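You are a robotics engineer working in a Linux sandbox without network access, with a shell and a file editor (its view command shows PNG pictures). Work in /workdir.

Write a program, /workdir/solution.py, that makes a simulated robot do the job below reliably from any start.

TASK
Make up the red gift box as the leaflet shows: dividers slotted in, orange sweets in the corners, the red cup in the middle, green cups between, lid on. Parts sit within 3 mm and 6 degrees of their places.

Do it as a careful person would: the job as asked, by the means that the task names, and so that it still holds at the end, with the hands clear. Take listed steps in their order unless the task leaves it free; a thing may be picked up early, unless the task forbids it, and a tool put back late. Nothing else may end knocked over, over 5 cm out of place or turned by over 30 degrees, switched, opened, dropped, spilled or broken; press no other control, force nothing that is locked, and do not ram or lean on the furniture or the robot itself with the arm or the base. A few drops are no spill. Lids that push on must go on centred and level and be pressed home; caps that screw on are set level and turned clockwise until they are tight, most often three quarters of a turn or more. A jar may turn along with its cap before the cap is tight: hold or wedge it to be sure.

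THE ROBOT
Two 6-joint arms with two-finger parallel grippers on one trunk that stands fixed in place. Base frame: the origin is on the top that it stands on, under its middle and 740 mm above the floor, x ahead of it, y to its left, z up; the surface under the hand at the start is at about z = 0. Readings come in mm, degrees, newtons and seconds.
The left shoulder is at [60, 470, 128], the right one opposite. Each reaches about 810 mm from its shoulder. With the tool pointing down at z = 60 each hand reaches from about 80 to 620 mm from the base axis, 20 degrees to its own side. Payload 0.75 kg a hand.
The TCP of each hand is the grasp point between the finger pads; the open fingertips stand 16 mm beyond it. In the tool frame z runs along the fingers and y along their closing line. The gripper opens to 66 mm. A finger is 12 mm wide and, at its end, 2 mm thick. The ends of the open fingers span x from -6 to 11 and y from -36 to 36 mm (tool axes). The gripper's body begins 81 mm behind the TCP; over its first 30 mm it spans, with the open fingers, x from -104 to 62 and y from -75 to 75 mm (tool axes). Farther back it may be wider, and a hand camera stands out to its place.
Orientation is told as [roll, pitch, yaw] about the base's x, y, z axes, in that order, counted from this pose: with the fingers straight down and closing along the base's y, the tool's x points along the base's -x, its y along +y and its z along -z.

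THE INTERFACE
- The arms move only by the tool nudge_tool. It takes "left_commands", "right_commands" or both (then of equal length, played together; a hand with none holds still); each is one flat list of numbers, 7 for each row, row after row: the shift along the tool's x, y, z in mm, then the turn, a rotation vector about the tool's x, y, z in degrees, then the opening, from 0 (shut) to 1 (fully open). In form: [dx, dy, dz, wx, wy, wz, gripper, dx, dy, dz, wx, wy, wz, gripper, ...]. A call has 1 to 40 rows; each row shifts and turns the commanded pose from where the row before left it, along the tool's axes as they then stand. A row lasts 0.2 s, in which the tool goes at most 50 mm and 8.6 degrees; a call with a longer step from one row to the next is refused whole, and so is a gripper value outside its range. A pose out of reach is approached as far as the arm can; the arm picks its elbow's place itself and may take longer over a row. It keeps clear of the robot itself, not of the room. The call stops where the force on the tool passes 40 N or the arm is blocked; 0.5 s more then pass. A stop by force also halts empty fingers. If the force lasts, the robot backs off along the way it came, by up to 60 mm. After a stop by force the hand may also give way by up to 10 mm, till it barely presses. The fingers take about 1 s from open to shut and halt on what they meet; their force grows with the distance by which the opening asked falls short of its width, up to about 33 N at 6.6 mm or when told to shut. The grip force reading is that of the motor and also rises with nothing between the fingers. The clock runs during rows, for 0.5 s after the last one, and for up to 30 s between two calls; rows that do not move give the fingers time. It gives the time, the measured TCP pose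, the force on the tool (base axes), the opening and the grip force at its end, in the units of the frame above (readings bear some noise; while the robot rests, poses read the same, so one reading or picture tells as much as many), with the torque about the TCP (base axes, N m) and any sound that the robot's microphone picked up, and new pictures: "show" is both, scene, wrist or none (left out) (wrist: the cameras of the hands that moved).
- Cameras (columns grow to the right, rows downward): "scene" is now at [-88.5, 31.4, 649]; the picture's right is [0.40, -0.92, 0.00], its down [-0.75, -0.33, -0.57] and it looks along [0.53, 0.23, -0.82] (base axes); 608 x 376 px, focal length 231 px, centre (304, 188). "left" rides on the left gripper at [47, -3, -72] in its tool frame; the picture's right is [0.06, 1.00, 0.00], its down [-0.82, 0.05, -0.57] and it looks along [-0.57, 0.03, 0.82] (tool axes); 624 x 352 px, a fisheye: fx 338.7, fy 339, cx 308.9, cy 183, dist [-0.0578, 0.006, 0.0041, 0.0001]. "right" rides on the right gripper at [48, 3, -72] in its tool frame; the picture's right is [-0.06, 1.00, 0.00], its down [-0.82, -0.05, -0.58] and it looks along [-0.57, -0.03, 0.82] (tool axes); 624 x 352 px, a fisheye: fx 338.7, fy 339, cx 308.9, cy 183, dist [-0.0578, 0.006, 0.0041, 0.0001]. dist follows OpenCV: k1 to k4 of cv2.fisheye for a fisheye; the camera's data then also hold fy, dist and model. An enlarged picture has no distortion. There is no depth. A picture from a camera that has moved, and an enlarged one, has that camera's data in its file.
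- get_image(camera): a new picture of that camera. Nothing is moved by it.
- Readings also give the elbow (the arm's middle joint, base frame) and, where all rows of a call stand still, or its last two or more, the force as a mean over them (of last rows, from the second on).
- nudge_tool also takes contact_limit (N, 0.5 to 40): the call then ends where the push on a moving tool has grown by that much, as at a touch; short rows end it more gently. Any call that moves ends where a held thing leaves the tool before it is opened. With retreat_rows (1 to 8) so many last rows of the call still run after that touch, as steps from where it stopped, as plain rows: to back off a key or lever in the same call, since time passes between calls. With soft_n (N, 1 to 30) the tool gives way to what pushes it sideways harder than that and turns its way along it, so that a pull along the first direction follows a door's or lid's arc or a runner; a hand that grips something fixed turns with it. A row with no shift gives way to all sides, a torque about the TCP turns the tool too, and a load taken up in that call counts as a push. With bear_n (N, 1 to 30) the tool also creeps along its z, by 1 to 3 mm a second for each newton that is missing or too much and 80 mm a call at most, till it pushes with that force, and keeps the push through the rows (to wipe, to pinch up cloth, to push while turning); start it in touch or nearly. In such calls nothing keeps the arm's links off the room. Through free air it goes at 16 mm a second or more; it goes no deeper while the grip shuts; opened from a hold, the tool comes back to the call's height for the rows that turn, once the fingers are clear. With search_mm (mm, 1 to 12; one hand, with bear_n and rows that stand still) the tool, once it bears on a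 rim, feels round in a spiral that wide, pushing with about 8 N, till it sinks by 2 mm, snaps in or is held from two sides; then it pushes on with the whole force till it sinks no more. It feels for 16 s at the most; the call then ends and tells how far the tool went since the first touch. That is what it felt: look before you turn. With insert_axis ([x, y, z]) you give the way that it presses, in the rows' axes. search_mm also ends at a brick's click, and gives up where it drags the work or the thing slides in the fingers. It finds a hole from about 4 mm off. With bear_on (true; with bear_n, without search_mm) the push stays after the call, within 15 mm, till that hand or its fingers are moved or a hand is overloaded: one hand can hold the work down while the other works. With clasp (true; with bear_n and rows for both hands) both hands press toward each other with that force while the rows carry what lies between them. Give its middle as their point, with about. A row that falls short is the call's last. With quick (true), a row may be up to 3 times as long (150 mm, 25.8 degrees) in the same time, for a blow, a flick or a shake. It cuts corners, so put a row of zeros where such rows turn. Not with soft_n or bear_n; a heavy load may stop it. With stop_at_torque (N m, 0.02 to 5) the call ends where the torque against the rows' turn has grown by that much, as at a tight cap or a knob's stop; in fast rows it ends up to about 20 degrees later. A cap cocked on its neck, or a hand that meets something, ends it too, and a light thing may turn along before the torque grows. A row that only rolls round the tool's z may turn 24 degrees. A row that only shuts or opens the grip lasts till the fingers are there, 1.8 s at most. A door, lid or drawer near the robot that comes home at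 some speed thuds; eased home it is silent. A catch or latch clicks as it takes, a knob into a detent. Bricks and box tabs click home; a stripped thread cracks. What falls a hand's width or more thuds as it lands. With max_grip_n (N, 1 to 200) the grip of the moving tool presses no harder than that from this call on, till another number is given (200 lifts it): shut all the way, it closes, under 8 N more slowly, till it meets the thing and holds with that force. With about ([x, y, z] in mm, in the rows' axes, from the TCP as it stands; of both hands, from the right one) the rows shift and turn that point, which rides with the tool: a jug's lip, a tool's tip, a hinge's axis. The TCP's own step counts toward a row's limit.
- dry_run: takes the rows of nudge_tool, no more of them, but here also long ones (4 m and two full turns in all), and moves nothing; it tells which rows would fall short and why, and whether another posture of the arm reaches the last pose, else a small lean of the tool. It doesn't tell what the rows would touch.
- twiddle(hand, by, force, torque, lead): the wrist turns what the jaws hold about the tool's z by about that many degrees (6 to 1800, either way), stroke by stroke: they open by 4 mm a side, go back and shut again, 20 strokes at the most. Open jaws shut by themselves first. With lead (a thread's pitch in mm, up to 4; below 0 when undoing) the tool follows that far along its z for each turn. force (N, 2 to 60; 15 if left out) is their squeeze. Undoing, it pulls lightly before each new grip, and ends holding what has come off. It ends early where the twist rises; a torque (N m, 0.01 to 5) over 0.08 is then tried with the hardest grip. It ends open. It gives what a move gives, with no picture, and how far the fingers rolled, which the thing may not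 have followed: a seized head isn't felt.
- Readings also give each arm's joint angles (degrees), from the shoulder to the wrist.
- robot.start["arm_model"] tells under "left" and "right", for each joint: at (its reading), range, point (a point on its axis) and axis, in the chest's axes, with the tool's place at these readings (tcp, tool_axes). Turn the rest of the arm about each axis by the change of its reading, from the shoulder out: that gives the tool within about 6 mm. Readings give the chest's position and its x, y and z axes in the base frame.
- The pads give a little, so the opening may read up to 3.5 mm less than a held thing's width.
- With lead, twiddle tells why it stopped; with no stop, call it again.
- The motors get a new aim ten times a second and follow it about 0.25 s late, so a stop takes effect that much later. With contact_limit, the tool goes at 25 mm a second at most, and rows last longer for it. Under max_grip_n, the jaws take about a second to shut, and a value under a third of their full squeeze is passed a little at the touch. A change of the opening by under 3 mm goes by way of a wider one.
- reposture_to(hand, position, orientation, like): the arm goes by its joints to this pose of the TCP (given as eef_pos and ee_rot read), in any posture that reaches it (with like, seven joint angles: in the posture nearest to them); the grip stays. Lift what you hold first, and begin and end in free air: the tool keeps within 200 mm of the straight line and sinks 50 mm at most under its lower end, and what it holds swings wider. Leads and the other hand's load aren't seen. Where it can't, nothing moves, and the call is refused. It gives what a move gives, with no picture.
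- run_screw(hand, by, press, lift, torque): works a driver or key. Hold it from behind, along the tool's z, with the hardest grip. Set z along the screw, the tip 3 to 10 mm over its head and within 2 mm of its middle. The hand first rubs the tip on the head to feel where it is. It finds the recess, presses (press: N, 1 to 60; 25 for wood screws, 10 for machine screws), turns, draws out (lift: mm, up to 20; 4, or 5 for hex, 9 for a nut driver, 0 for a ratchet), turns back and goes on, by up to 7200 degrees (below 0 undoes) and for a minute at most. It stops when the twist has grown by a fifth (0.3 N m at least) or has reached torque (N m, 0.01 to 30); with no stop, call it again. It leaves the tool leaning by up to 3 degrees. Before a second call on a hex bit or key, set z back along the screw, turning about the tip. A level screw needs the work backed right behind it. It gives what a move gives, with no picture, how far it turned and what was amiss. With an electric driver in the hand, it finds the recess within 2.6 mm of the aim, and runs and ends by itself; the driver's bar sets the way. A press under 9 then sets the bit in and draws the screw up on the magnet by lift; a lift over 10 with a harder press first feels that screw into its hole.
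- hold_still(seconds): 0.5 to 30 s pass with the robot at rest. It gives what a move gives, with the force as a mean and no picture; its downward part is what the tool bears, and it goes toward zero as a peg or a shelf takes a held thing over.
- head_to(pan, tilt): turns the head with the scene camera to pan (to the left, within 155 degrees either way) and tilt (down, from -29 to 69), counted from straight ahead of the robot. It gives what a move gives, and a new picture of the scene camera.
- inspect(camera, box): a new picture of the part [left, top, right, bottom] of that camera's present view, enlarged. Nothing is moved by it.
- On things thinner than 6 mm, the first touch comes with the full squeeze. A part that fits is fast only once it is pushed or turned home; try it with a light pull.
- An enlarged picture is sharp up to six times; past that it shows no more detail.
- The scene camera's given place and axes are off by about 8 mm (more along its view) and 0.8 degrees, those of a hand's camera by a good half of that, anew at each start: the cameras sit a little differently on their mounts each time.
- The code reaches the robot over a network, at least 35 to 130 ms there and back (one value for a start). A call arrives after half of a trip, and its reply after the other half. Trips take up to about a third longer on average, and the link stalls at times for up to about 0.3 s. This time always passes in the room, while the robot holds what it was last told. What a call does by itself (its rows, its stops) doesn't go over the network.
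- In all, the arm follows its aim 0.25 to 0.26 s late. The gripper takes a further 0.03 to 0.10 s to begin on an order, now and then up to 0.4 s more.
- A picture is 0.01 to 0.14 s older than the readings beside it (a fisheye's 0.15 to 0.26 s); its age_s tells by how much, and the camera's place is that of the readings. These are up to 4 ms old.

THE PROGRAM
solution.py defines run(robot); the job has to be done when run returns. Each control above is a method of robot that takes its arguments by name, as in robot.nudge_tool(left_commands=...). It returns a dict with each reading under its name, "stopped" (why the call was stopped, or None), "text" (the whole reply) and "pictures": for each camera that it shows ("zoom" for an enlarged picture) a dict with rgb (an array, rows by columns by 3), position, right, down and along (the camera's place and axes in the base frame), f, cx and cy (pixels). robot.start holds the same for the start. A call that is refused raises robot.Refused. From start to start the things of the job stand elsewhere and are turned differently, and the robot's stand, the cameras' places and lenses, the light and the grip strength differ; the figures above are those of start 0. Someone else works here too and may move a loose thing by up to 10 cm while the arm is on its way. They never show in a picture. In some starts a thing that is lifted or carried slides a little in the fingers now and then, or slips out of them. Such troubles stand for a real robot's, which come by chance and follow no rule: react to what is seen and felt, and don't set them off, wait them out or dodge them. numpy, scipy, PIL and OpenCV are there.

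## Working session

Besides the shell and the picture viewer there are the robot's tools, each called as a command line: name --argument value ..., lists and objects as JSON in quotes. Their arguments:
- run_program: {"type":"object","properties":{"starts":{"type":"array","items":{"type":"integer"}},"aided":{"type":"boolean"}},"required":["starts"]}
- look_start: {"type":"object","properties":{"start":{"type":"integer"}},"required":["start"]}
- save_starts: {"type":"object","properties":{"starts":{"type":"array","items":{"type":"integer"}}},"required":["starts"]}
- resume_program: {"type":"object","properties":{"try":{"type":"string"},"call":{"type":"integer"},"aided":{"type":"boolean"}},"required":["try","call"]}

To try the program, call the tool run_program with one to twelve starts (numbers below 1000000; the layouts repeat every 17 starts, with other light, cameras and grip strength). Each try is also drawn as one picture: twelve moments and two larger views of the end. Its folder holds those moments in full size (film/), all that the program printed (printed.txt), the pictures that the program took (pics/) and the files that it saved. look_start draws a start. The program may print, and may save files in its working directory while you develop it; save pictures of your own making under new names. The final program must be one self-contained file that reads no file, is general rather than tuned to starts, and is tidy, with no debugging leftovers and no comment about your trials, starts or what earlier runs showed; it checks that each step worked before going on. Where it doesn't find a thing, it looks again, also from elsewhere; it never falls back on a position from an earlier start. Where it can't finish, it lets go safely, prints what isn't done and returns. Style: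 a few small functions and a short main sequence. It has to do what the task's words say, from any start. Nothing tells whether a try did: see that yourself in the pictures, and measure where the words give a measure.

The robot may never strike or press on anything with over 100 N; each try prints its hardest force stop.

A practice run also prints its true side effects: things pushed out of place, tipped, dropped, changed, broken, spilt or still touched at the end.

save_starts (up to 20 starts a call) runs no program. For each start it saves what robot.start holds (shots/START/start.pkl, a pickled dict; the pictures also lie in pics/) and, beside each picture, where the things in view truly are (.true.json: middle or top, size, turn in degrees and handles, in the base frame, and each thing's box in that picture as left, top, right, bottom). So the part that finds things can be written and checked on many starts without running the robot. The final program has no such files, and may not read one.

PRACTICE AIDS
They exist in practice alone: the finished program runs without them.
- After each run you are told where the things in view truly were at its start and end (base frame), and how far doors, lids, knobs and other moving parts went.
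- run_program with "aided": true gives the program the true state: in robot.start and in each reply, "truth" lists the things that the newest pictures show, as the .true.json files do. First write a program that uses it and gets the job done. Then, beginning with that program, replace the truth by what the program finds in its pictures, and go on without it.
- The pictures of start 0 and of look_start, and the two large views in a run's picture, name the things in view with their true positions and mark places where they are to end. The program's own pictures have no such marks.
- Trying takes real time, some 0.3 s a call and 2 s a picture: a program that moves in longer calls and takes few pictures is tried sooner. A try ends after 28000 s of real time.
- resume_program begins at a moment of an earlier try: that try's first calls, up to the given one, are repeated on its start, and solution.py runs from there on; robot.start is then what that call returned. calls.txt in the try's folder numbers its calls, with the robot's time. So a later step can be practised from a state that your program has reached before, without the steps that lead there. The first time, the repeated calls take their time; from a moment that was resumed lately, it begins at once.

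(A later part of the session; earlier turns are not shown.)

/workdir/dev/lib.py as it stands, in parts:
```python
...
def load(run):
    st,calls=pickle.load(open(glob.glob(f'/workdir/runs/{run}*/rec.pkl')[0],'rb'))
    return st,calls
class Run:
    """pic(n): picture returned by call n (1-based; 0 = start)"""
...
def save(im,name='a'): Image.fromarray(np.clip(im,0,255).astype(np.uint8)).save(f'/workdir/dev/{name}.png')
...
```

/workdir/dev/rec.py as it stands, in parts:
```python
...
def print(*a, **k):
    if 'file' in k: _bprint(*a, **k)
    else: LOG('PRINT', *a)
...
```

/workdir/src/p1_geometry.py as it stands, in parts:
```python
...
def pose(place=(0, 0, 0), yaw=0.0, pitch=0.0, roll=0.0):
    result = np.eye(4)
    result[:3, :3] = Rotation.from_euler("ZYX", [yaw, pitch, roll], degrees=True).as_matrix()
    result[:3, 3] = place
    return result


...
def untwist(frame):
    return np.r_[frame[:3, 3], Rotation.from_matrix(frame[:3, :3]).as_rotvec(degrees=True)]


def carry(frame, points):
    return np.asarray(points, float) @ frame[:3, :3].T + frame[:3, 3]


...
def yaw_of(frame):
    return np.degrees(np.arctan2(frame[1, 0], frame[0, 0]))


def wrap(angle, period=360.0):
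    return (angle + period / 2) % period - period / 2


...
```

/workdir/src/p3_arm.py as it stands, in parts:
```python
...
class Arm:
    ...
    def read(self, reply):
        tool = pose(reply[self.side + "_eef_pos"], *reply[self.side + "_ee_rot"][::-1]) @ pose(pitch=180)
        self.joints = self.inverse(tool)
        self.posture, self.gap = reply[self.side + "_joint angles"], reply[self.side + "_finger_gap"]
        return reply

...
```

```bash
cd /workdir && cat src/p5_dividers.py src/p6_sweets.py src/p7_lid.py src/p8_main.py
```

```text
# ---------------------------------------------------------------- dividers

ROCKING = (0.05, 0.05, 5, 0.01, 4, 0.02)


def watch_box(bench):
    """Put the right hand's camera where it sees the box across a corner."""
    post = bench.box @ pose(yaw=62) @ pose((-165, 0, 175), pitch=-35)
    if not bench.right.is_at(post, (25, 25, 25)):
        bench.right.go(post)
    bench.sight(bench.right)


def let_go(arm, opening):
    arm.grip(opening)
    arm.lift(50)
    arm.grip(FULL_GAP)


def both_views(bench):
    """The box as the scene camera and the watching hand see it."""
    above = bench.box_view()
    aside = bench.right.view(carry(bench.box, (0, 0, RIM_Z)), 135)
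    found = fit([aside], BOX, bench.box, (3, 3, 3, 0.5, 0.5, 0.5), 12)
    if found.share > 0.3:
        aside.frame = bench.box @ inv(found.frame) @ aside.frame
    return [above, aside]


def end_offsets(divider, place):
    """How far the ends of a divider's lower edge are from where they would be at this place."""
    ends = DIVIDER_HALF * [(1, 0, -1), (-1, 0, -1)]
    return carry(inv(place) @ divider, ends) - ends


def take_divider(bench, divider):
    arm, hold = bench.left, pose((0, 0, -1), pitch=-15)
    divider = divider @ pose(yaw=180)
    arm.go(raised(divider @ hold, 50))
    found = fit([arm.view()], DIVIDER, divider, (8, 8, 1, 0.3, 0.3, 3), 40)
    if found.share < 0.6:
        raise Trouble("the divider is no longer where it was")
    arm.grip(22)
    arm.settle(found.frame @ hold, (2, 1, 2))
    arm.grip(0)
    held = inv(arm.hand) @ found.frame
    arm.lift(45)
    return held


def see_held(bench, held, shape, spread):
    """Where the divider is in the fingers, in which it may have rocked."""
    views, hand = both_views(bench), bench.left.hand
    found = max((fit(views, shape, hand @ held @ pose(pitch=rock), spread, 12) for rock in (0, -5, 5, -10, 10)),
                key=lambda result: result.share)
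    if found.share < 0.25:
        raise Trouble("the divider is not in the fingers")
    return inv(hand) @ found.frame


def line_up(bench, held, slot):
    """Hold the divider just over its grooves."""
    for _ in range(4):
        held = see_held(bench, held, LIFTED_DIVIDER, (6, 6, 6, 1, 4, 3))
        above = raised(bench.box @ slot, RIM_Z - FLOOR_Z + 3.5)
        if (abs(end_offsets(bench.left.hand @ held, above)) < (0.6, 1.4, 2.5)).all():
            break
        bench.left.settle(above @ inv(held), (0.45, 0.8, 1.5))
    return held


def slide_in(bench, held, slot):
    """Slide the held divider down its grooves. An end that catches tips it: then draw it out and aim afresh."""
    arm, shift = bench.left, -0.3
    arm.go(raised(bench.box @ slot, 60) @ inv(held))
    for _ in range(8):
        held = line_up(bench, held, slot @ pose((shift, 0, 0)))
        for height in (40, 33, 16, -2):
            arm.sink((arm.hand @ held - slot)[2, 3] - height)
            held = see_held(bench, held, SLOTTED_DIVIDER, ROCKING)
            ends = end_offsets(arm.hand @ held, bench.box @ slot)[:, 2]
            if np.ptp(ends) > 7:
                break
        if ends.max() < 10:
            return let_go(arm, 14)
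        shift = -0.6 * np.sign(ends[0] - ends[1])
        arm.lift(56 - ends.min())
    raise Trouble("the divider does not go into its grooves")


def is_slotted(bench, slot):
    found = fit(both_views(bench), SLOTTED_DIVIDER, bench.box @ slot, (0.05, 0.3, 3, 0.01, 1, 0.1), 8)
    return found.share > 0.4 and abs(end_offsets(found.frame, bench.box @ slot)).max() < 3


def put_divider(bench, slot, upward):
    """Fill this slot with a divider whose notches point up, or down."""
    watch_box(bench)
    bench.left.park()
    if is_slotted(bench, slot):
        return
    for divider in bench.find(DIVIDER, RACK_Z, 4):
        if abs((inv(bench.box) @ divider)[:2, 3]).max() > BOX_HALF:
            if notches_up(bench.view(square(divider, 60, 14)), divider) == upward:
                slide_in(bench, take_divider(bench, divider), slot)
                bench.left.park()
                if is_slotted(bench, slot):
                    return
                raise Trouble("the divider is not seated")
    raise Trouble("no fitting divider is in sight")


# ---------------------------------------------------------------- sweets

LEAN = 22.0
SWEET_FORCE = 10
LOWEST_TIPS = 31.0
UPRIGHT = (0.01, 0.01, 0.01)
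FINGER_POINTS = np.array([(x * (5 + 0.3 * up), y * (31 + 0.5 * up), up)
                          for up in range(0, 70, 10) for x in (-1, 1) for y in (-1, 1)])
BODY_POINTS = np.array([(x, y * half, z) for x, half, z in ((104, 35, 97), (65, 35, 97), (30, 75, 97), (-30, 75, 97),
                                                           (-62, 15, 82), (104, 35, 160), (0, 40, 240))
                        for y in (-1, 0, 1)])


def sweet_hold(kind, yaw, lean):
    """The hand's pose on a sweet that stands at the origin."""
    return pose((0, 0, 24), yaw, lean)


def loose_sweets(bench):
    """The kind and pose of each sweet outside the box, the clearest first."""
    views, sweets = bench.survey(), []
    for frame in likely_places(views, ANY_SWEET, 2, 45):
        view = min(views, key=lambda view: abs(view.pixels(frame[:3, 3]) / view.size - 0.5).max())
        kind = kind_of_sweet(view, frame)
        if kind and abs((inv(bench.box) @ frame)[:2, 3]).max() > BOX_HALF + 10:
            found = fit([view], kind, frame, (8, 8, 1, *UPRIGHT), 10)
            if found.share > (0.25 if kind is GREEN_CUP else 0.52):
                sweets.append((found.share, kind, found.frame))
    return [sweet[1:] for sweet in sorted(sweets, key=lambda sweet: -sweet[0])]


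def clearance(bench, points, others):
    """How near these points come to the box, the other sweets, the camera's mast and the arms' bases."""
    posts = [(0, 0, 45, 700), *((*arm.shoulder[:2], 115, 200) for arm in bench.arms),
             *((*other[:2, 3], 23, 42) for other in others)]
    gaps = [np.maximum(norm(points[:, :2] - (x, y), axis=1) - radius, points[:, 2] - top) for x, y, radius, top in posts]
    gaps.append(np.maximum(abs(carry(inv(bench.box), points)[:, :2]).max(1) - BOX_HALF, points[:, 2] - RIM_Z))
    return np.min(gaps)


def best_grasp(bench, arm, kind, sweet, others, leans):
    """The hand pose with the most room round it, and its score. The hand's body is kept over the work."""
    work = np.vstack([square(bench.box, BOX_HALF, 0), [(120, -300, 0), (120, 300, 0), (400, -250, 0)]])
    work = cv2.convexHull(work[:, :2].astype(np.float32))
    best = (-np.inf, None)
    for yaw, lean in grid(range(0, 360, 15), leans).reshape(-1, 2):
        hand = sweet @ sweet_hold(kind, yaw, lean)
        if arm.reaches(hand, raised(hand, TRAVEL_Z - 20)):
            body = carry(hand, BODY_POINTS)
            room = clearance(bench, np.vstack([carry(hand, FINGER_POINTS), body]), others)
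            beyond = np.mean([max(0, -cv2.pointPolygonTest(work, point[:2].tolist(), True)) for point in body])
            score = min(room, 14) - 0.1 * beyond - 0.01 * abs(arm.joints_for(hand)[5])
            best = max(best, (score, hand), key=lambda option: option[0])
    return best


def cell_hand(arm, kind, box, cell):
    """The hand's pose on a sweet in this cell: fingers on a diagonal, leaning away from the walls."""
    hands = [box @ cell @ sweet_hold(kind, yaw, LEAN) for yaw in (45, 135, 225, 315)
             if carry(pose(yaw=-yaw), cell[:3, 3])[0] <= -0.5 * norm(cell[:2, 3])]
    hands = [hand for hand in hands if arm.reaches(hand, raised(hand, TRAVEL_Z - 25))]
    return min(hands, key=lambda hand: abs(arm.joints_for(hand)[5]), default=None)


def grip_sweet(arm, kind, sweet, hand, opening):
    arm.grip(opening)
    arm.settle(raised(hand, 20), (1.5, 1.5, 4))
    arm.settle(hand, (1.2, 1.5, 1.2))
    arm.grip(0, SWEET_FORCE)
    if not 30 < arm.gap < 46:
        raise Trouble(f"the fingers missed the {kind.name}")
    held = inv(arm.hand) @ sweet
    held[1, 3] = 0
    return held


def take_sweet(arm, kind, sweet, hand):
    arm.go(raised(hand, 36))
    found = fit([arm.view()], kind, sweet, (10, 10, 3, *UPRIGHT), 50)
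    if found.share < 0.45:
        raise Trouble(f"the {kind.name} is no longer where it was")
    return grip_sweet(arm, kind, found.frame, found.frame @ inv(sweet) @ hand, 56)


def see_cell(bench, arm, kind, sweet):
    """The poses of the box and of a sweet in or over it, both as this hand sees them."""
    view = arm.view()
    box = fit([view], BOX, bench.box, (5, 5, 4, 0.7, 0.7, 1), 25)
    found = fit([view], kind, sweet, (4, 4, 3, *UPRIGHT), 20)
    if box.share < 0.4 or found.share < 0.3:
        raise Trouble(f"the {kind.name} and its cell are not both in sight")
    return box.frame, found.frame


def set_in_cell(bench, arm, kind, held, cell):
    """Set the held sweet down in the middle of its cell, and take it up again for as long as it is off."""
    hold = inv(bench.box @ cell) @ cell_hand(arm, kind, bench.box, cell)
    arm.go(raised(bench.box @ cell @ hold, 56))
    for _ in range(5):
        box, sweet = see_cell(bench, arm, kind, arm.hand @ held)
        hand = box @ cell @ hold
        hand[:3, 3] += (box @ cell - hand @ inv(arm.hand) @ sweet)[:3, 3]
        hand[2, 3] = max(hand[2, 3], box[2, 3] + LOWEST_TIPS)
        arm.settle(raised(hand, 32), (1.5, 1.5, 3))
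        arm.settle(hand, (0.8, 1, 1.5))
        let_go(arm, arm.gap + 5)
        box, sweet = see_cell(bench, arm, kind, box @ cell)
        off = (inv(box @ cell) @ sweet)[:2, 3]
        if norm(off) < 2:
            return
        sweet = box @ cell @ pose((*off, 0))
        held = grip_sweet(arm, kind, sweet, sweet @ hold, 46)
        arm.lift(50)
    raise Trouble(f"the {kind.name} does not stay in the middle of its cell")


def relay_spot(bench, others):
    """A free place on the worktop between the robot and the box, within reach of both hands."""
    spots = grid(range(100, 200, 10), range(-40, 110, 10), [0]).reshape(-1, 3)
    return pose(max(spots, key=lambda spot: min(clearance(bench, spot[None], others), 70) - 0.1 * abs(spot[1])))


def put_sweet(bench, kind, cell):
    for _ in range(3):
        for arm in bench.arms:
            arm.park()
        bench.box_view()
        sweets = loose_sweets(bench)
        options = []
        for sweet in (frame for its_kind, frame in sweets if its_kind is kind):
            others = [frame for _, frame in sweets if frame is not sweet]
            for arm in bench.arms:
                if cell_hand(arm, kind, bench.box, cell) is not None:
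                    options.append((*best_grasp(bench, arm, kind, sweet, others, [LEAN]), arm, sweet, others, True))
                score, hand = best_grasp(bench, arm, kind, sweet, others, [0, LEAN])
                options.append((score - 6, hand, arm, sweet, others, False))
        if not any(option[1] is not None for option in options):
            raise Trouble(f"no {kind.name} is in sight and in reach")
        _, hand, arm, sweet, others, direct = max(options, key=lambda option: option[0])
        held = take_sweet(arm, kind, sweet, hand)
        if direct:
            return set_in_cell(bench, arm, kind, held, cell)
        spot = relay_spot(bench, others)
        _, down = best_grasp(bench, arm, kind, spot, others, [np.degrees(np.arccos(min(1, hand[2, 2])))])
        down[2, 3] -= (down @ held)[2, 3]
        arm.go(raised(down, 12))
        arm.sink(arm.hand[2, 3] - down[2, 3] + 1)
        let_go(arm, 54)
    raise Trouble(f"no hand can bring the {kind.name} to its cell")


# ---------------------------------------------------------------- lid

def knob_hand(arm, lid, box):
    """A hold on the knob, in the lid's frame, with which the hand reaches both the lid and the box."""
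    holds = [pose((0, 0, 17), yaw, pitch) for pitch in (0, -12, -24) for yaw in (-45, -90, 0)]
    for hold in holds:
        if arm.reaches(*(raised(place @ hold, height) for place in (lid, box) for height in (0, TRAVEL_Z - 17))):
            return hold
    raise Trouble("the lid is out of reach")


def put_lid(bench):
    arm = bench.left
    for each in bench.arms:
        each.park()
    bench.box_view()
    lids = bench.find(LID)
    if not lids:
        raise Trouble("the lid is not in sight")
    hold = knob_hand(arm, lids[0], bench.box)
    watch_box(bench)
    arm.go(raised(lids[0] @ hold, 80))
    lid = fit([arm.view()], LID, lids[0], (10, 10, 4, 0.7, 0.7, 3), 40)
    arm.grip(36)
    arm.settle(lid.frame @ hold, (1, 1.5, 2))
    arm.grip(0)
    held = inv(arm.hand) @ lid.frame
    arm.go(raised(bench.box, RIM_Z + 12) @ inv(held))

    def look(guess):
        views = [bench.view(square(bench.box, 120, RIM_Z)), bench.right.view(carry(bench.box, (0, 0, RIM_Z)), 135)]
        return fit(views, LID, guess, (6, 6, 6, 3, 3, 3), 20).frame

    for _ in range(3):
        held = inv(arm.hand) @ look(arm.hand @ held)
        arm.settle(raised(bench.box, RIM_Z + 4) @ inv(held), (0.7, 0.7, 1.5))
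    arm.sink(14)
    look(arm.hand @ held)
    let_go(arm, 36)
    arm.park()
    look(raised(bench.box, RIM_Z - 5))


# ---------------------------------------------------------------- the job

def steps():
    """What there is to do, in the leaflet's order: a name, a function and its arguments."""
    for yaw, side in ((-90, -1), (-90, 1), (0, -1), (0, 1)):
        yield "divider", put_divider, (pose(yaw=yaw) @ pose((0, side * GROOVE, FLOOR_Z + DIVIDER_HALF[2])), yaw != 0)
    for kind, cells in ((RED_CUP, [(0, 0)]), (GREEN_CUP, [(1, 0), (0, 1), (0, -1), (-1, 0)]),
                        (LADDU, [(1, 1), (1, -1), (-1, 1), (-1, -1)])):
        for x, y in cells:
            yield kind.name, put_sweet, (kind, pose((x * CELL_PITCH, y * CELL_PITCH, FLOOR_Z)))
    yield "lid", put_lid, ()


def clear_hands(bench):
    for arm in bench.arms:
        if arm.opening < FULL_GAP:
            let_go(arm, min(arm.gap + 6, FULL_GAP))
        arm.park()


def run(robot):
    bench = Bench(robot)
    bench.calibrate()
    for name, step, arguments in steps():
        for _ in range(3):
            try:
                step(bench, *arguments)
                break
            except Trouble as trouble:
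                print(f"{name}: {trouble}")
                clear_hands(bench)
        else:
            return
    clear_hands(bench)
```

```bash
cd /workdir && cat dev/rec.py dev/lib.py dev/show.py dev/ed.py dev/grips.py; ls dev; ls -d 0* | tail -20
```

```text
# ======================= development recorder (not part of the final program)
import sys as _sys, pickle as _pickle, traceback as _tb, time as _time
np.set_printoptions(linewidth=200, formatter={'float': '{:.1f}'.format})
_LOGF = None
_REC = None
def LOG(*a):
    print(f"[{len(_REC.calls)}]", *a, file=_LOGF, flush=True)
class _Recorder:
    def __init__(s, robot):
        s._robot, s.start, s.Refused, s.calls = robot, robot.start, robot.Refused, []
    def __getattr__(s, name):
        def call(**kw):
            try:
                r = getattr(s._robot, name)(**kw)
            except s.Refused as e:
                s.calls.append((name, kw, str(e))); LOG('REFUSED', name, str(e)); raise
            s.calls.append((name, kw, _strip(r)))
            for p in (r.get('pictures') or {}).values(): p['call'] = len(s.calls)
            extra = [l for l in r.get('text', '').split('\n') if not l.startswith(('left_', 'right_', 'time_s', 'chest', 'head pan', 'taken', 'stops so far', 'stopped in', 'left joints allow', 'right joints allow')) and 'times; it has' not in l and l.strip()]
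            if extra: LOG('NOTE', name, extra)
            return r
        return call
def _strip(r):
    r = dict(r); r['pictures'] = {c: {k: v for k, v in p.items() if k != 'rgb'} for c, p in (r.get('pictures') or {}).items()}
    return r
_main = run
def run(robot):
    global _LOGF, _REC
    _LOGF = open('log.txt', 'w'); _REC = _Recorder(robot); t0 = _time.time(); c0 = _time.process_time()
    try:
        _main(_REC)
    except Exception:
        LOG(''.join(l for l in _tb.format_exc().splitlines(True) if '~' not in l and '^^' not in l)); print('CRASH', _tb.format_exc()[-150:])
    finally:
        LOG('real', round(_time.time() - t0), 'cpu', round(_time.process_time() - c0))
        _pickle.dump((_strip(robot.start), _REC.calls), open('rec.pkl', 'wb'))
_fit = fit; _FITS = []; _vinit = View.__init__
def _vinit2(s, picture, gains=1.0, *a):
    _vinit(s, picture, gains, *a); s.call, s.gains = picture.get('call', 0), gains
View.__init__ = _vinit2
_NAMES = {'box': 'red gift box', 'lid': 'window lid', 'divider': 'gold divider', 'red cup': 'cup of fried coils', 'green cup': 'cup of fried rings', 'orange sweet': 'orange laddu'}
def _true(shape, frame):
    T = _REC.calls[-1][2].get('truth') if isinstance(_REC.calls[-1][2], dict) else None
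    ts = [t for t in T or [] if t['name'] == _NAMES.get(shape.name)]
    if not ts: return ''
    t = min(ts, key=lambda t: norm(t['centre'] - frame[:3, 3]))
    return 'true %d %d %d y%d t%d' % (*t['centre'], t['yaw'], t['tilt'])
def fit(views, shape, guess, spread, reach=0):
    f = _fit(views, shape, guess, spread, reach)
    quiet = shape is FINGERS or _sys._getframe(1).f_code.co_name in ('loose_sweets', 'both_views', 'box_view', '<genexpr>')
    if len(views) < 4:
        if not quiet or (shape is BOX and f.share < .4): LOG('  fit#%d' % len(_FITS), shape.name, '%.2f' % f.share, untwist(inv(guess) @ f.frame), 'at', f.frame[:3, 3], _true(shape, f.frame))
        _FITS.append(([k for k, v in globals().items() if v is shape][0], guess, spread, reach, f.frame, [(v.call, v.gains, v.frame, v.fingers) for v in views]))
        _pickle.dump(_FITS, open('fits.pkl', 'wb'))
    return f
if 'end_offsets' in globals():
    _eo = end_offsets
    def end_offsets(*a):
        r = _eo(*a); LOG('    ends', *r); return r
_settle = Arm.settle
def _settle2(s, hand, *a, **k):
    n = len(_REC.calls); r = _settle(s, hand, *a, **k); LOG('    settle', len(_REC.calls) - n, (s.hand - hand)[:3, 3], 'at', hand[:3, 3]); return r
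Arm.settle = _settle2
_grip = Arm.grip
def _grip2(s, o, *a):
    _grip(s, o, *a)
    if o == 0: LOG('    grip', s.side, s.gap)
Arm.grip = _grip2
if 'loose_sweets' in globals():
    _ls = loose_sweets
    def loose_sweets(*a):
        r = _ls(*a); LOG('  sweets', *['%s%d,%d' % (x[0].name[0], *x[1][:2, 3]) for x in r]); return r
_bprint = print
def print(*a, **k):
    if 'file' in k: _bprint(*a, **k)
    else: LOG('PRINT', *a)
_steps = steps
def steps():
    for s in list(_steps())[globals().get('SKIP', 0):]:
        LOG('STEP', s[0], *[x[:2, 3] for x in s[2] if isinstance(x, np.ndarray)]); yield s
import sys,pickle,json,glob,os
import numpy as np
from PIL import Image
src=''.join(open(f).read() for f in sorted(glob.glob('/workdir/src/p*.py')))
exec(src)
np.set_printoptions(suppress=True, precision=1, linewidth=200)
def load(run):
    st,calls=pickle.load(open(glob.glob(f'/workdir/runs/{run}*/rec.pkl')[0],'rb'))
    return st,calls
class Run:
    """pic(n): picture returned by call n (1-based; 0 = start)"""
    def __init__(s,run):
        s.dir=glob.glob(f'/workdir/runs/{run}')[0]; s.start,s.calls=pickle.load(open(s.dir+'/rec.pkl','rb'))
        for c in s.start['pictures']:
            f=f'{s.dir}/pics/000_{c}.png'
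            if os.path.exists(f): s.start['pictures'][c]['rgb']=np.array(Image.open(f))[...,:3]
    def pic(s,n,cam=None):
        ps=s.calls[n-1][2]['pictures']; cam=cam or list(ps)[0]
        ns=[i+1 for i,c in enumerate(s.calls) if isinstance(c[2],dict) and cam in c[2]['pictures']]
        fs=sorted((f for f in glob.glob(f'{s.dir}/pics/*_{cam}.png') if '/000_' not in f),key=lambda f:int(os.path.basename(f).split('_')[0]))
        return dict(ps[cam],rgb=np.array(Image.open(fs[ns.index(n)]))[...,:3])
    def shots(s,camera): return [i+1 for i,c in enumerate(s.calls) if c[1].get('camera')==camera]
def save(im,name='a'): Image.fromarray(np.clip(im,0,255).astype(np.uint8)).save(f'/workdir/dev/{name}.png')
def tile(ims,cols=2):
    ims=[np.dstack([i*255]*3) if i.ndim==2 else i for i in ims]
    h=max(i.shape[0] for i in ims); w=max(i.shape[1] for i in ims); rows=(len(ims)+cols-1)//cols
    o=np.zeros((rows*h,cols*w,3))
    for k,i in enumerate(ims): o[k//cols*h:k//cols*h+i.shape[0],k%cols*w:k%cols*w+i.shape[1]]=i[...,:3]
    return o
def draw(v,items,im=None):
    im=v.rgb.copy() if im is None else im
    for shape,F in items:
        o=shape.outline(carry(inv(F),v.frame[:3,3])); P=carry(F,o[:,0])
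        for u in v.pixels(P)[v.shows(P)]: cv2.circle(im,tuple(int(x) for x in np.round(u*16)),10,(0,255,255),-1,cv2.LINE_AA,4)
    return im
def getfit(R,k):
    name,guess,spread,reach,F,vs=pickle.load(open(R.dir+'/fits.pkl','rb'))[k]
    return [View(R.pic(c),g,fr,fi) for c,g,fr,fi in vs],globals()[name],guess,spread,reach,F
# show.py RUN cols scale fitnumbers... (or cN for the picture of call N)
exec(open('/workdir/dev/lib.py').read())
R=Run(sys.argv[1]); ims=[]
for k in sys.argv[4:]:
    if k[0]=='c': ims.append(R.pic(int(k[1:]))['rgb']); continue
    vs,sh,g,sp,re,F=getfit(R,int(k)); ims+=[draw(v,[(sh,F)]) for v in vs]
sc=float(sys.argv[3]); save(cv2.resize(tile(ims,int(sys.argv[2])),None,fx=sc,fy=sc,interpolation=cv2.INTER_AREA))
class F:
    def __init__(s,name): import glob; s.p=glob.glob(f'/workdir/src/{name}*')[0] if '/' not in name else name; s.t=open(s.p).read()
    def rep(s,a,b):
        assert s.t.count(a)==1,(s.t.count(a),a)
        s.t=s.t.replace(a,b); open(s.p,'w').write(s.t); return s
    def cut(s,a,b,new):
        i=s.t.index(a); j=s.t.index(b,i) if b else len(s.t); s.t=s.t[:i]+new+s.t[j:]; open(s.p,'w').write(s.t); return s
import re,glob,sys
for f in sorted(glob.glob(f'/workdir/runs/{sys.argv[1]}*/log.txt')):
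    L=[l for l in open(f).read().split('\n') if 'NOTE' not in l]; o={'orange':[], 'cup':[]}
    for i,l in enumerate(L):
        if ' grip ' in l and float(l.split()[-1])>25:
            fl=[x for x in L[:i] if 'fit#' in x][-1]; st=L[i-1]
            num=lambda s:[float(x) for x in re.findall(r'-?\d+\.?\d*',s)]
            n=num(st); tip=n[4]+n[7]; fz=num(fl.split(' at ')[1]); k='orange' if 'orange' in fl else 'cup'
            tz=fz[5]-(19 if k=='orange' else 16) if len(fz)>5 else float('nan')
            o[k].append('%s h%.1f(%+.1f) g%s%s'%(l.split()[2][0],tip-fz[2],fz[2]-tz,l.split()[-1],'!' if any('left the tool' in x for x in L[i+1:i+3]) else ''))
    print(f[14:25],*o['orange'],sep='|'); print('   ',*o['cup'][:6],sep='|')
C5.npy
T5.pkl
a.png
b.png
base0.py
ed.py
grips.py
kin0.py
lib.py
m0.png
m1.png
m2.png
mont.py
rec.py
show.py
t1.py
t10.py
t11.py
t12.py
t13.py
t2.py
t3.py
t4.py
t5.py
t6.py
t7.py
t8.py
t9.py
tile.py
vis0.py
x1.py
x2.py
x3.py
x4.pyls: cannot access '0*': No such file or directory
```

```bash
cd /workdir && ls runs | tail -8; grep -v "ends\|settle\|fit#.* box\|fit#.* divider" runs/018_start19/log.txt | cut -c1-220 | tail -75; python3 dev/grips.py 018
```

```text
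016_start29
016_start30
017_start26
017_start29
018_start17
018_start19
018_start29
018_start30
[180] STEP divider [0.0 29.5]
[195]     grip left 2.2
[226] STEP red cup [0.0 0.0]
[233]   sweets o154,-294 g462,-377 o123,-141 o425,-110 o259,-253 g92,-47 r396,-198 g401,-275 g319,-233
[236]   fit#224 red cup 1.00 [1.4 0.2 0.7 -0.0 0.0 0.0] at [397.8 -198.1 2.6] true 404 -197 20 y28 t0
[241]     grip right 40.8
[245]   fit#226 red cup 0.90 [-0.4 0.4 -0.2 -0.0 0.0 -0.0] at [300.0 58.3 54.8] true 305 59 72 y-140 t1
[252]   fit#228 red cup 0.72 [-1.2 -0.6 -1.7 0.0 -0.0 -0.0] at [299.4 59.3 2.9] true 305 60 22 y-140 t0
[252] STEP green cup [59.0 0.0]
[260]   sweets g462,-377 o154,-294 o123,-141 o425,-110 o259,-253 g92,-47 g318,-234 g401,-275
[263]   fit#239 green cup 1.00 [2.6 1.5 1.4 0.0 0.0 0.0] at [321.5 -232.5 3.4] true 327 -231 20 y-118 t0
[270]     grip right 40.1
[274]   fit#241 green cup 0.92 [-0.3 -0.6 -1.4 0.0 0.0 -0.0] at [359.2 55.7 59.0] true 365 57 78 y41 t0
[285]   fit#243 green cup 0.87 [0.4 -0.1 -1.5 0.0 -0.0 -0.0] at [358.9 54.8 2.2] true 365 56 22 y41 t0
[285] STEP green cup [0.0 59.0]
[293]   sweets o154,-294 g462,-377 o123,-141 o425,-110 o259,-253 g92,-47 g401,-275
[296]   fit#254 green cup 1.00 [1.6 -1.0 0.0 0.0 -0.0 -0.0] at [93.9 -48.9 2.1] true 99 -45 16 y172 t0
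[303]     grip left 40.6
[307]   fit#256 green cup 0.75 [-0.3 0.0 0.2 0.0 0.0 0.0] at [302.5 117.6 61.8] true 309 118 77 y138 t1
[316]   fit#258 green cup 0.70 [-0.0 -1.0 2.0 0.0 -0.0 0.0] at [303.6 118.1 8.0] true 310 119 22 y138 t0
[316] STEP green cup [0.0 -59.0]
[324]   sweets o154,-294 g462,-377 o123,-141 o425,-110 o259,-253 g401,-275
[327]   fit#268 green cup 0.97 [-0.9 0.7 0.7 -0.0 -0.0 0.0] at [400.6 -275.2 2.6] true 407 -274 20 y168 t0
[332]     grip right 40.4
[347]   sweets o154,-294 g462,-377 g120,2 o123,-141 o425,-110 o259,-253
[350]   fit#277 green cup 0.95 [1.3 -1.1 0.6 0.0 0.0 0.0] at [122.2 1.1 2.6] true 128 5 16 y79 t0
[356]     grip left 40.3
[360]   fit#279 green cup 0.69 [-1.4 1.2 1.0 -0.0 -0.0 0.0] at [292.8 1.1 55.1] true 299 1 71 y169 t1
[369]   fit#281 green cup 0.65 [1.6 1.2 1.7 -0.0 0.0 0.0] at [297.5 2.9 7.2] true 303 2 22 y170 t0
[369] STEP green cup [-59.0 0.0]
[377]   sweets o154,-294 g462,-377 o123,-141 o425,-110 o259,-253
[380]   fit#289 green cup 0.98 [-2.4 0.0 -3.0 -0.0 -0.0 -0.0] at [459.7 -377.5 -0.9] true 466 -378 16 y-9 t0
[388]     grip right 40.0
[392]   fit#291 green cup 0.81 [0.4 -0.3 0.6 -0.0 0.0 0.0] at [242.9 64.1 59.3] true 248 66 76 y-177 t1
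[414]   fit#293 green cup 0.55 [2.3 2.2 2.4 -0.0 0.0 0.0] at [244.2 65.2 6.6] true 249 67 22 y-177 t0
[422]     grip right 40.0
[424]   fit#295 green cup 0.75 [-0.0 -0.2 0.5 0.0 0.0 -0.0] at [244.2 66.2 46.4] true 249 68 64 y-177 t0
[432]   fit#297 green cup 0.68 [0.5 -0.0 -0.1 0.0 0.0 -0.0] at [242.5 63.2 6.2] true 248 65 22 y-178 t0
[432] STEP orange sweet [59.0 59.0]
[440]   sweets o154,-294 o123,-141 o425,-110 o259,-253
[443]   fit#305 orange sweet 0.97 [1.2 -0.4 2.8 0.0 0.0 0.0] at [124.4 -142.1 4.9] true 129 -140 19 y-68 t0
[454]     grip left 32.4
[455] NOTE nudge_tool stopped in row 4 (left hand): the held thing left the tool; the commanded pose is now the measured one ['stopped in row 4 (left hand): the held thing left the tool; the commanded pose is now the mea
[456] PRINT orange sweet: the left arm stopped: stopped in row 4 (left hand): the held thing left the tool; the commanded pose is now the measured one
[467]   sweets o154,-294 o116,-143 o259,-253 o425,-110
[471]   fit#312 orange sweet 0.95 [1.7 -1.3 4.2 0.0 0.0 0.0] at [118.2 -145.0 6.3] true 123 -142 19 y-70 t0
[477]     grip left 35.3
[481]   fit#314 orange sweet 0.72 [-0.3 -0.1 -3.1 0.0 -0.0 -0.0] at [363.2 115.3 60.9] true 370 116 78 y107 t1
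[488]   fit#316 orange sweet 0.87 [0.1 0.3 5.9 -0.0 0.0 0.0] at [362.1 115.1 9.6] true 369 116 25 y107 t0
[488] STEP orange sweet [59.0 -59.0]
[496]   sweets o154,-294 o425,-110 o259,-253
[499]   fit#322 orange sweet 0.52 [-3.9 -0.1 -1.9 -0.0 -0.0 0.0] at [255.9 -254.0 0.0] true 262 -252 23 y179 t0
[507]     grip right 35.4
[522]   sweets o154,-294 o110,-4 o425,-110
[525]   fit#328 orange sweet 0.92 [2.4 -0.8 2.9 0.0 0.0 0.0] at [113.4 -4.8 5.0] true 118 -1 19 y137 t0
[530]     grip left 35.7
[534]   fit#330 orange sweet 0.85 [0.1 -0.2 -1.9 0.0 0.0 -0.0] at [352.1 0.9 56.5] true 359 1 74 y-32 t1
[545]   fit#332 orange sweet 0.88 [0.9 1.0 4.1 -0.0 0.0 0.0] at [355.2 -1.8 9.7] true 361 -2 25 y-31 t0
[545] STEP orange sweet [-59.0 59.0]
[553]   sweets o154,-294 o425,-110
[556]   fit#337 orange sweet 0.82 [-0.6 -1.9 0.1 0.0 -0.0 0.0] at [154.0 -296.1 2.1] true 159 -293 19 y19 t0
[562]     grip right 32.1
[563] NOTE nudge_tool stopped in row 4 (right hand): the held thing left the tool; the commanded pose is now the measured one ['stopped in row 4 (right hand): the held thing left the tool; the commanded pose is now the m
[564] PRINT orange sweet: the right arm stopped: stopped in row 4 (right hand): the held thing left the tool; the commanded pose is now the measured one
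[575]   sweets o154,-295 o425,-110
[578]   fit#342 orange sweet 0.87 [-1.0 -1.8 0.5 0.0 -0.0 0.0] at [153.2 -296.9 2.4] true 159 -293 19 y21 t0
[584]     grip right 32.3
[585] NOTE nudge_tool stopped in row 4 (right hand): the held thing left the tool; the commanded pose is now the measured one ['stopped in row 4 (right hand): the held thing left the tool; the commanded pose is now the m
[586] PRINT orange sweet: the right arm stopped: stopped in row 4 (right hand): the held thing left the tool; the commanded pose is now the measured one
[597]   sweets o153,-295 o425,-110
[600]   fit#347 orange sweet 0.87 [-1.0 -2.0 0.5 0.0 -0.0 0.0] at [152.2 -297.7 2.4] true 158 -294 19 y20 t0
[608]     grip right 32.2
[609] NOTE nudge_tool stopped in row 4 (right hand): the held thing left the tool; the commanded pose is now the measured one ['stopped in row 4 (right hand): the held thing left the tool; the commanded pose is now the m
[610] PRINT orange sweet: the right arm stopped: stopped in row 4 (right hand): the held thing left the tool; the commanded pose is now the measured one
[616] real 745 cpu 37
018_start17|l h24.9(+nan) g35.7|l h23.2(+1.5) g36.0|r h23.6(+0.2) g32.6!
   |r h23.5(+nan) g40.1|l h25.1(+nan) g40.9|l h24.5(+1.3) g40.0|r h23.4(-3.1) g40.0|l h24.7(+1.8) g40.6|r h23.2(-6.3) g40.6
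018_start19|l h23.0(+4.9) g32.4!|l h23.7(+6.3) g35.3|r h23.1(-4.0) g35.4|l h23.5(+5.0) g35.7|r h23.4(+2.1) g32.1!|r h23.8(+2.4) g32.3!|r h23.2(+2.4) g32.2!
   |r h24.7(-1.4) g40.8|r h24.2(-0.6) g40.1|l h24.2(+2.1) g40.6|r h23.7(-1.4) g40.4|l h24.1(+2.6) g40.3|r h24.2(-0.9) g40.0
018_start29|r h22.9(+1.0) g35.0|r h23.2(-1.1) g35.8|r h23.8(-9.1) g40.4|r h28.0(-3.8) g35.8|r h24.8(+3.1) g32.5!|r h24.4(+3.2) g32.3!|r h24.1(+3.0) g32.9!
   |r h24.5(-1.3) g40.1|r h23.4(-0.6) g41.1|r h23.8(-0.7) g40.2|r h23.6(-1.6) g40.9|l h23.6(-2.7) g40.7
018_start30|l h22.8(+3.7) g34.9|r h23.8(-5.4) g35.8|r h23.9(-3.4) g35.4|r h24.2(-4.6) g35.2|r h23.4(-5.9) g35.7|r h23.7(-5.0) g34.5!
   |r h24.5(-4.2) g40.9|l h23.2(+nan) g40.5|r h23.3(-4.0) g40.4|r h25.9(-6.5) g40.4|r h24.4(-4.4) g40.1|r h25.6(-7.0) g39.9
```

View /workdir/start0/pics/000_scene.png

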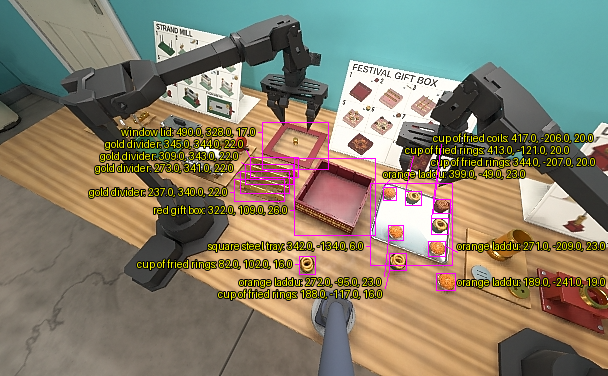

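```bash
cd /workdir && ls runs/001*/pics runs/002*/pics 2>/dev/null | head -40; ls runs | head
```

```text
runs/002_start1/pics:
000_left.json
000_left.png
000_right.json
000_right.png
000_scene.json
000_scene.png
002_start1
003_start11
004_start11
005_start11
006_start1
006_start7
007_start18
007_start21
007_start24
007_start33
```

```bash
cd /workdir && ls pics | head -30; ls runs/003_start11/pics | head -30; ls runs/002_start1; ls shots/0 shots/0/pics; python3 -c "
from PIL import Image
im=Image.open('shots/0/pics/000_scene.png').crop((335,55,475,175)).resize((1120,960),Image.LANCZOS); im.save('dev/a.png')"
```

```text
000_left.json
000_left.png
000_right.json
000_right.png
000_scene.json
000_scene.png
003_scene.json
003_scene.png
004_zoom.json
004_zoom.png
005_zoom.json
005_zoom.png
006_zoom.json
006_zoom.png
007_zoom.json
007_zoom.png
008_zoom.json
008_zoom.png
pics
shots/0:
pics
start.pkl

shots/0/pics:
000_left.json
000_left.png
000_left.true.json
000_right.json
000_right.png
000_right.true.json
000_scene.json
000_scene.png
000_scene.true.json
```

View /workdir/dev/a.png

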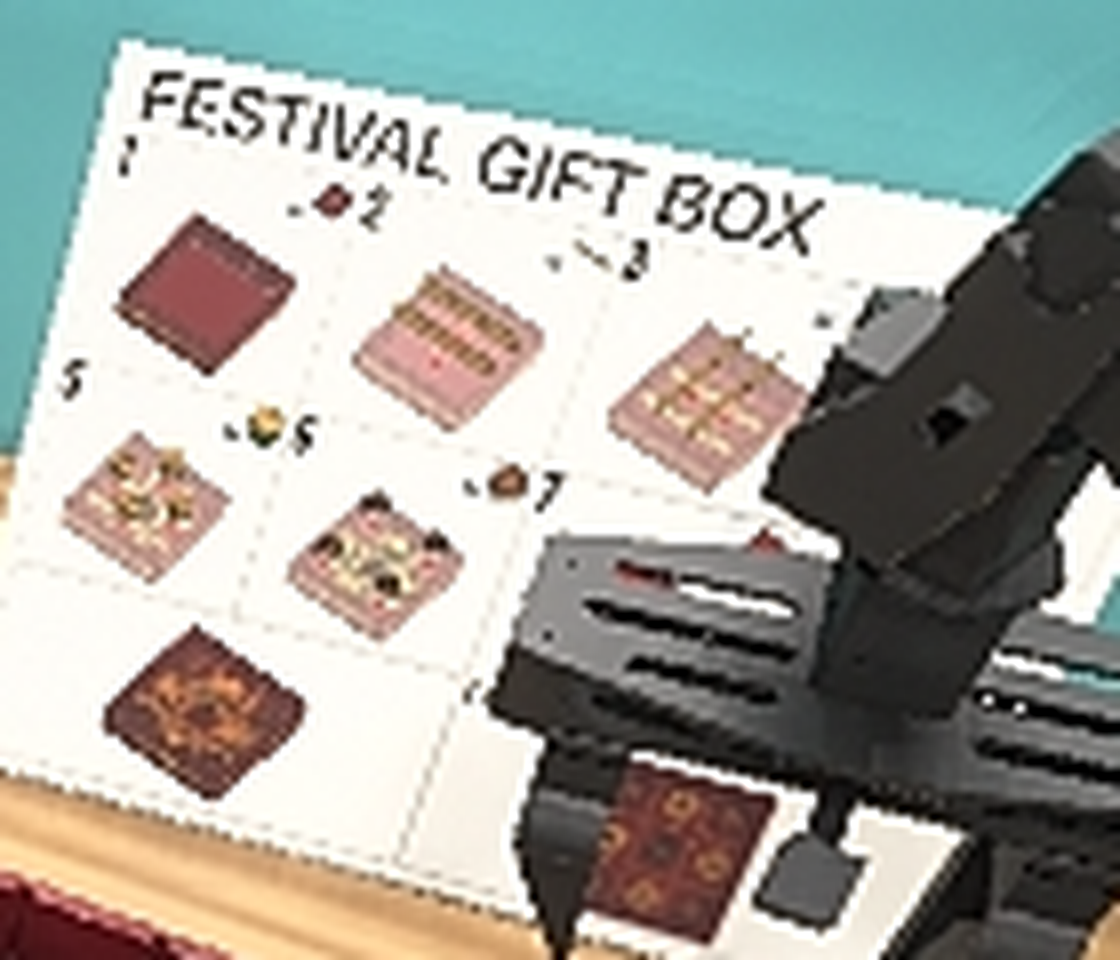

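```bash
cd /workdir && cat > dev/t14.py <<'E'
exec(open('/workdir/dev/lib.py').read())
N={'RED_CUP':('cup of fried coils',16),'GREEN_CUP':('cup of fried rings',16),'LADDU':('orange laddu',19)}
for run in sorted(glob.glob('/workdir/runs/%s*'%sys.argv[1])):
    R=Run(os.path.basename(run)); fs=pickle.load(open(R.dir+'/fits.pkl','rb')); print(run[-11:])
    for k in range(1,len(fs)):
        if fs[k][0] in N and fs[k-1][0]=='BOX' and fs[k][5][0][0]==fs[k-1][5][0][0]:
            c=fs[k][5][0][0]; T=R.calls[c-1][2]['truth']; box=fs[k-1][4]; s=fs[k][4]
            tb=[t for t in T if t['name']=='red gift box']; ts=[t for t in T if t['name']==N[fs[k][0]][0]]
            if not tb or not ts: continue
            B=pose((*tb[0]['centre'][:2],0),yaw_of(box)+wrap(tb[0]['yaw']-yaw_of(box),90))
            rel=(inv(box)@s)[:3,3]; tr=min((carry(inv(B),t['centre'])-(0,0,N[fs[k][0]][1]) for t in ts),key=lambda p:norm(p-rel))
            print(' ',k,fs[k][0][0],R.calls[c-1][1]['camera'][0],'boxchg',untwist(inv(fs[k-1][1])@box),'true',tr,'err',rel-tr,'armz %.1f'%(s[2,3]-tr[2]))
E
python3 dev/t14.py 018
```

```text
018_start17
  260 G l boxchg [ 1.4  0.6  1.1  1.2 -0.2  0. ] true [58.1  0.   6. ] err [ 0.3  0.7 -1.3] armz 0.1
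  273 G l boxchg [0.  1.4 0.1 0.9 0.3 0. ] true [ 0.1 56.1 65. ] err [ 0.4  0.2 -0.9] armz 0.1
  275 G l boxchg [ 0.   1.   0.5  0.8  0.3 -0.1] true [-1. 58.  6.] err [-0.5 -0.3  1.4] armz 2.8
  297 G l boxchg [-0.6 -0.3  0.1  0.1  0.1 -0. ] true [  3.  -56.9  61. ] err [0.5 0.2 0.3] armz 0.3
  299 G l boxchg [-0.7 -0.1  0.1  0.1  0.1 -0.1] true [ -0.9 -60.1   6. ] err [1.5 0.8 0.3] armz 0.3
  319 G l boxchg [ 0.8  1.3  1.2  0.8  0.1 -0.1] true [-57.1   0.   59. ] err [ 0.2 -1.5 -0.3] armz 1.0
  340 L l boxchg [ 0.3  0.8  0.8  0.   0.1 -0.5] true [59.  58.2 63. ] err [-0.1  0.1  1.8] armz 2.6
018_start19
  226 R r boxchg [ 0.9  0.3 -1.4  0.2  0.1 -0.3] true [-0.9 -1.1 56. ] err [ 0.3 -0.3  0.2] armz -1.2
  228 R r boxchg [ 0.6  0.2 -1.2  0.2  0.  -0.2] true [-1.  -0.1  6. ] err [ 0.  -0.4 -1.9] armz -3.1
  241 G r boxchg [-0.2 -1.  -2.2 -0.   0.1 -0.1] true [59.1  1.1 62. ] err [ 0.5 -0.3 -0.7] armz -3.0
  243 G r boxchg [-0.2 -0.7 -2.  -0.1  0.   0. ] true [59.1  0.1  6. ] err [ 0.4 -0.6 -1.8] armz -3.8
  256 G l boxchg [ 0.7  0.7 -0.3  0.3 -0.3  0.3] true [-1.1 58.1 61. ] err [ 0.2 -0.4  0.8] armz 0.8
  258 G l boxchg [ 0.7  0.3 -0.1  0.3 -0.4  0.4] true [-0.1 59.1  6. ] err [ 0.2 -0.8  1.8] armz 2.0
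  279 G l boxchg [-0.8  1.1 -0.3  0.1 -0.1  0.4] true [ -2.9 -59.3  55. ] err [-0.1 -0.4  0.6] armz 0.1
  281 G l boxchg [-0.5  1.4  0.1  0.4 -0.3  0.3] true [  1.1 -58.1   6. ] err [ 0.3 -0.   1.6] armz 1.2
  291 G r boxchg [ 0.8 -0.3 -1.8  0.2  0.  -0.3] true [-58.3   1.9  60. ] err [ 0.3 -0.7  1. ] armz -0.7
  293 G r boxchg [ 0.6 -0.4 -1.7  0.3  0.  -0.2] true [-57.3   3.    6. ] err [ 0.9 -0.6  2.2] armz 0.6
  295 G r boxchg [ 1.  -0.1  0.3  0.2  0.1 -0.3] true [-57.4   4.   48. ] err [ 0.4 -0.9 -1.9] armz -1.6
  297 G r boxchg [ 0.7 -0.4 -1.8  0.2  0.  -0.3] true [-58.2   0.9   6. ] err [ 0.1 -0.7  2. ] armz 0.2
  314 L l boxchg [-0.3 -0.  -2.1 -0.   0.2 -0. ] true [59.9 60.3 59. ] err [ 0.  -0.8  4.2] armz 1.9
  316 L l boxchg [-0.3 -0.6  0.2  0.1  0.1  0.3] true [58.9 60.3  6. ] err [ 0.5 -0.8  3.4] armz 3.6
  330 L l boxchg [-1.4 -0.3 -0.4 -0.   0.1  0.5] true [ 57.  -55.2  55. ] err [-0.4 -0.4  2. ] armz 1.5
  332 L l boxchg [-1.5  0.2  1.2 -0.1  0.   0.3] true [ 59.2 -58.    6. ] err [ 1.  -0.4  2.4] armz 3.7
018_start29
  242 R r boxchg [ 0.7  0.2 -0.9  0.3 -0.3 -0.7] true [-0.1 -1.  60. ] err [-0.2 -0.9 -0.4] armz -1.3
  244 R r boxchg [ 0.7  0.  -0.8  0.2 -0.3 -0.6] true [0.1 1.  6. ] err [-0.1 -1.  -2. ] armz -2.8
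  257 G r boxchg [-0.2 -1.3 -1.5 -0.5 -0.3 -0.3] true [57. -2. 62.] err [0.3 0.4 0.9] armz -0.4
  259 G r boxchg [-0.2 -1.1 -1.3 -0.5 -0.3 -0.4] true [59.  -1.1  6. ] err [ 0.2 -0.6 -1.8] armz -2.7
  271 G r boxchg [ 0.7 -0.8 -1.  -0.2 -0.4 -0.5] true [-1.9 60.2 61. ] err [ 0.4 -0.3  1.8] armz 0.6
  273 G r boxchg [ 0.6 -1.  -0.  -0.4 -0.5 -0.4] true [ 0.1 59.1  6. ] err [ 0.3 -0.7  0.2] armz -0.2
  284 G r boxchg [ 0.1 -0.7 -1.  -0.5  0.2 -0.2] true [ -1.1 -59.   62. ] err [-0.1 -0.1  0.1] armz -0.4
  286 G r boxchg [ 0.  -0.7 -0.8 -0.5  0.2 -0.2] true [ -0.1 -59.1   6. ] err [-0.2 -0.6 -2.2] armz -2.5
  296 G l boxchg [ 0.6 -1.4 -2.5 -0.8  0.1  0.4] true [-59.9   4.1  59. ] err [0.2 0.3 1.2] armz -1.3
  298 G l boxchg [ 0.3 -1.3 -2.4 -0.7  0.2  0.3] true [-60.1   0.1   6. ] err [0.2 0.3 2.4] armz 0.2
  307 L r boxchg [ 0.2  0.  -1.2 -0.1  0.1 -0.6] true [53.2 59.3 60. ] err [ 0.6 -0.5  2.3] armz 0.9
  309 L r boxchg [-0.  -0.1 -0.8 -0.1  0.1 -0.3] true [59.2 60.   6. ] err [ 1.5 -0.9  3.5] armz 2.7
  317 L r boxchg [-0.7 -0.5 -1.   0.1  0.2  0.2] true [ 59.9 -60.2  61. ] err [-0.2 -0.7  2.3] armz 1.0
  319 L r boxchg [-0.6 -0.6 -0.8 -0.   0.2  0.2] true [ 58.  -58.1   6. ] err [ 0.8 -1.1  4.2] armz 3.2
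  331 L r boxchg [ 1.   0.2 -1.3 -0.   0.  -0.5] true [-59.1  56.2  67. ] err [-0.3 -0.4 -2. ] armz -3.3
  333 L r boxchg [ 1.   0.2 -0.6 -0.   0.1 -0.5] true [-60.1  57.2   6. ] err [ 1.3 -0.4 -3.2] armz -3.8
  335 L r boxchg [ 0.8  0.3 -0.2  0.   0.1 -0.5] true [-62.1  57.3  48. ] err [ 1.  -0.6 -0.2] armz -0.3
  337 L r boxchg [ 0.9  0.  -0.7 -0.   0.1 -0.5] true [-59.9  60.2   6. ] err [ 0.9 -0.3 -0.7] armz -1.3
018_start30
  240 R r boxchg [-3.7  1.7 -6.8 -0.2 -0.3 -0.7] true [ 4.7 -2.6 62. ] err [-0.5 -1.   0.2] armz -6.6
  258 G l boxchg [-0.2  1.   0.9  0.2  0.3  0.1] true [57.6  1.   6. ] err [ 0.7  0.  -1.7] armz -1.1
  271 G r boxchg [-5.5  3.7 -5.   0.4 -0.7 -0.2] true [ 4.7 54.8 66. ] err [ 0.1 -0.6  0.3] armz -4.3
  273 G r boxchg [-6.   3.5 -4.8  0.3 -0.7 -0.2] true [ 0.4 60.4  6. ] err [ 0.9  0.5 -2. ] armz -6.5
  275 G r boxchg [-6.1  3.5 -4.4  0.2 -0.6 -0.2] true [ 0.1 58.4 48. ] err [-0.3 -0.4 -1. ] armz -5.2
  277 G r boxchg [-6.1  3.7 -4.7  0.3 -0.5 -0.1] true [ 1.4 60.3  6. ] err [ 0.   0.1 -2.2] armz -6.6
  289 G r boxchg [-2.   3.6 -4.8  0.  -0.8  0.2] true [  3.1 -64.9  64. ] err [-0.7  0.7  0.5] armz -4.2
  291 G r boxchg [-1.5  4.5 -4.6  0.  -0.9  0.3] true [  0.4 -62.5   6. ] err [-1.1  0.7 -2.4] armz -7.0
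  293 G r boxchg [-1.9  4.6 -4.4  0.1 -0.8  0.4] true [ -1.  -65.4  49. ] err [-0.8  0.8 -0.9] armz -5.4
  295 G r boxchg [-1.6  4.5 -4.7 -0.  -0.9  0.4] true [  0.5 -61.5   6. ] err [-0.6  1.  -2.3] armz -6.9
  306 G r boxchg [-4.1 -0.3 -6.5 -0.1 -0.3 -0.6] true [-54.9  -4.3  67. ] err [-0.5  0.6 -0.5] armz -7.2
  308 G r boxchg [-4.2 -0.8 -6.  -0.3 -0.4 -0.6] true [-58.7  -1.9   6. ] err [-0.5  1.   2.2] armz -4.2
  317 L l boxchg [-1.3  1.3 -4.6 -0.2  0.4 -0.6] true [59.  62.3 46. ] err [-0.5 -0.6  7.3] armz 2.1
  319 L l boxchg [-1.6  0.5  0.3 -0.   0.2 -0. ] true [58.8 59.4  6. ] err [-0.5  0.5  1.2] armz 1.3
  327 L r boxchg [-3.   4.4 -1.9 -0.1  0.   0.4] true [ 58.7 -63.8  66. ] err [-0.2  0.8 -2.2] armz -4.0
  329 L r boxchg [-3.   4.4 -4.  -0.   0.   0.4] true [ 59.  -61.8   6. ] err [0.8 0.5 0.7] armz -3.4
  331 L r boxchg [-3.3  4.8 -2.3 -0.1 -0.   0.3] true [ 56.3 -66.5  46. ] err [ 0.2 -0.1 -2.2] armz -4.4
  333 L r boxchg [-2.7  4.3 -4.3  0.   0.   0.4] true [ 58.1 -60.7   6. ] err [0.6 0.4 1. ] armz -3.3
  340 L r boxchg [-5.7  0.6 -6.1 -0.3 -0.3 -0.6] true [-52.7  55.9  65. ] err [-0.2 -0.3  1.1] armz -5.6
  342 L r boxchg [-5.9  0.3 -5.4 -0.2 -0.3 -0.5] true [-58.4  58.7   6. ] err [-0.1 -0.3 -3.8] armz -9.8
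  348 L r boxchg [-1.5  2.6 -2.4 -0.1 -0.   0. ] true [-56.  -60.8  68. ] err [-1.  -1.4 -3.3] armz -5.7
  350 L r boxchg [-2.4  1.4 -6.7  0.2 -0.2 -0.1] true [-57.4 -56.6   6. ] err [ 0.9 -0.6  2.1] armz -5.0
```

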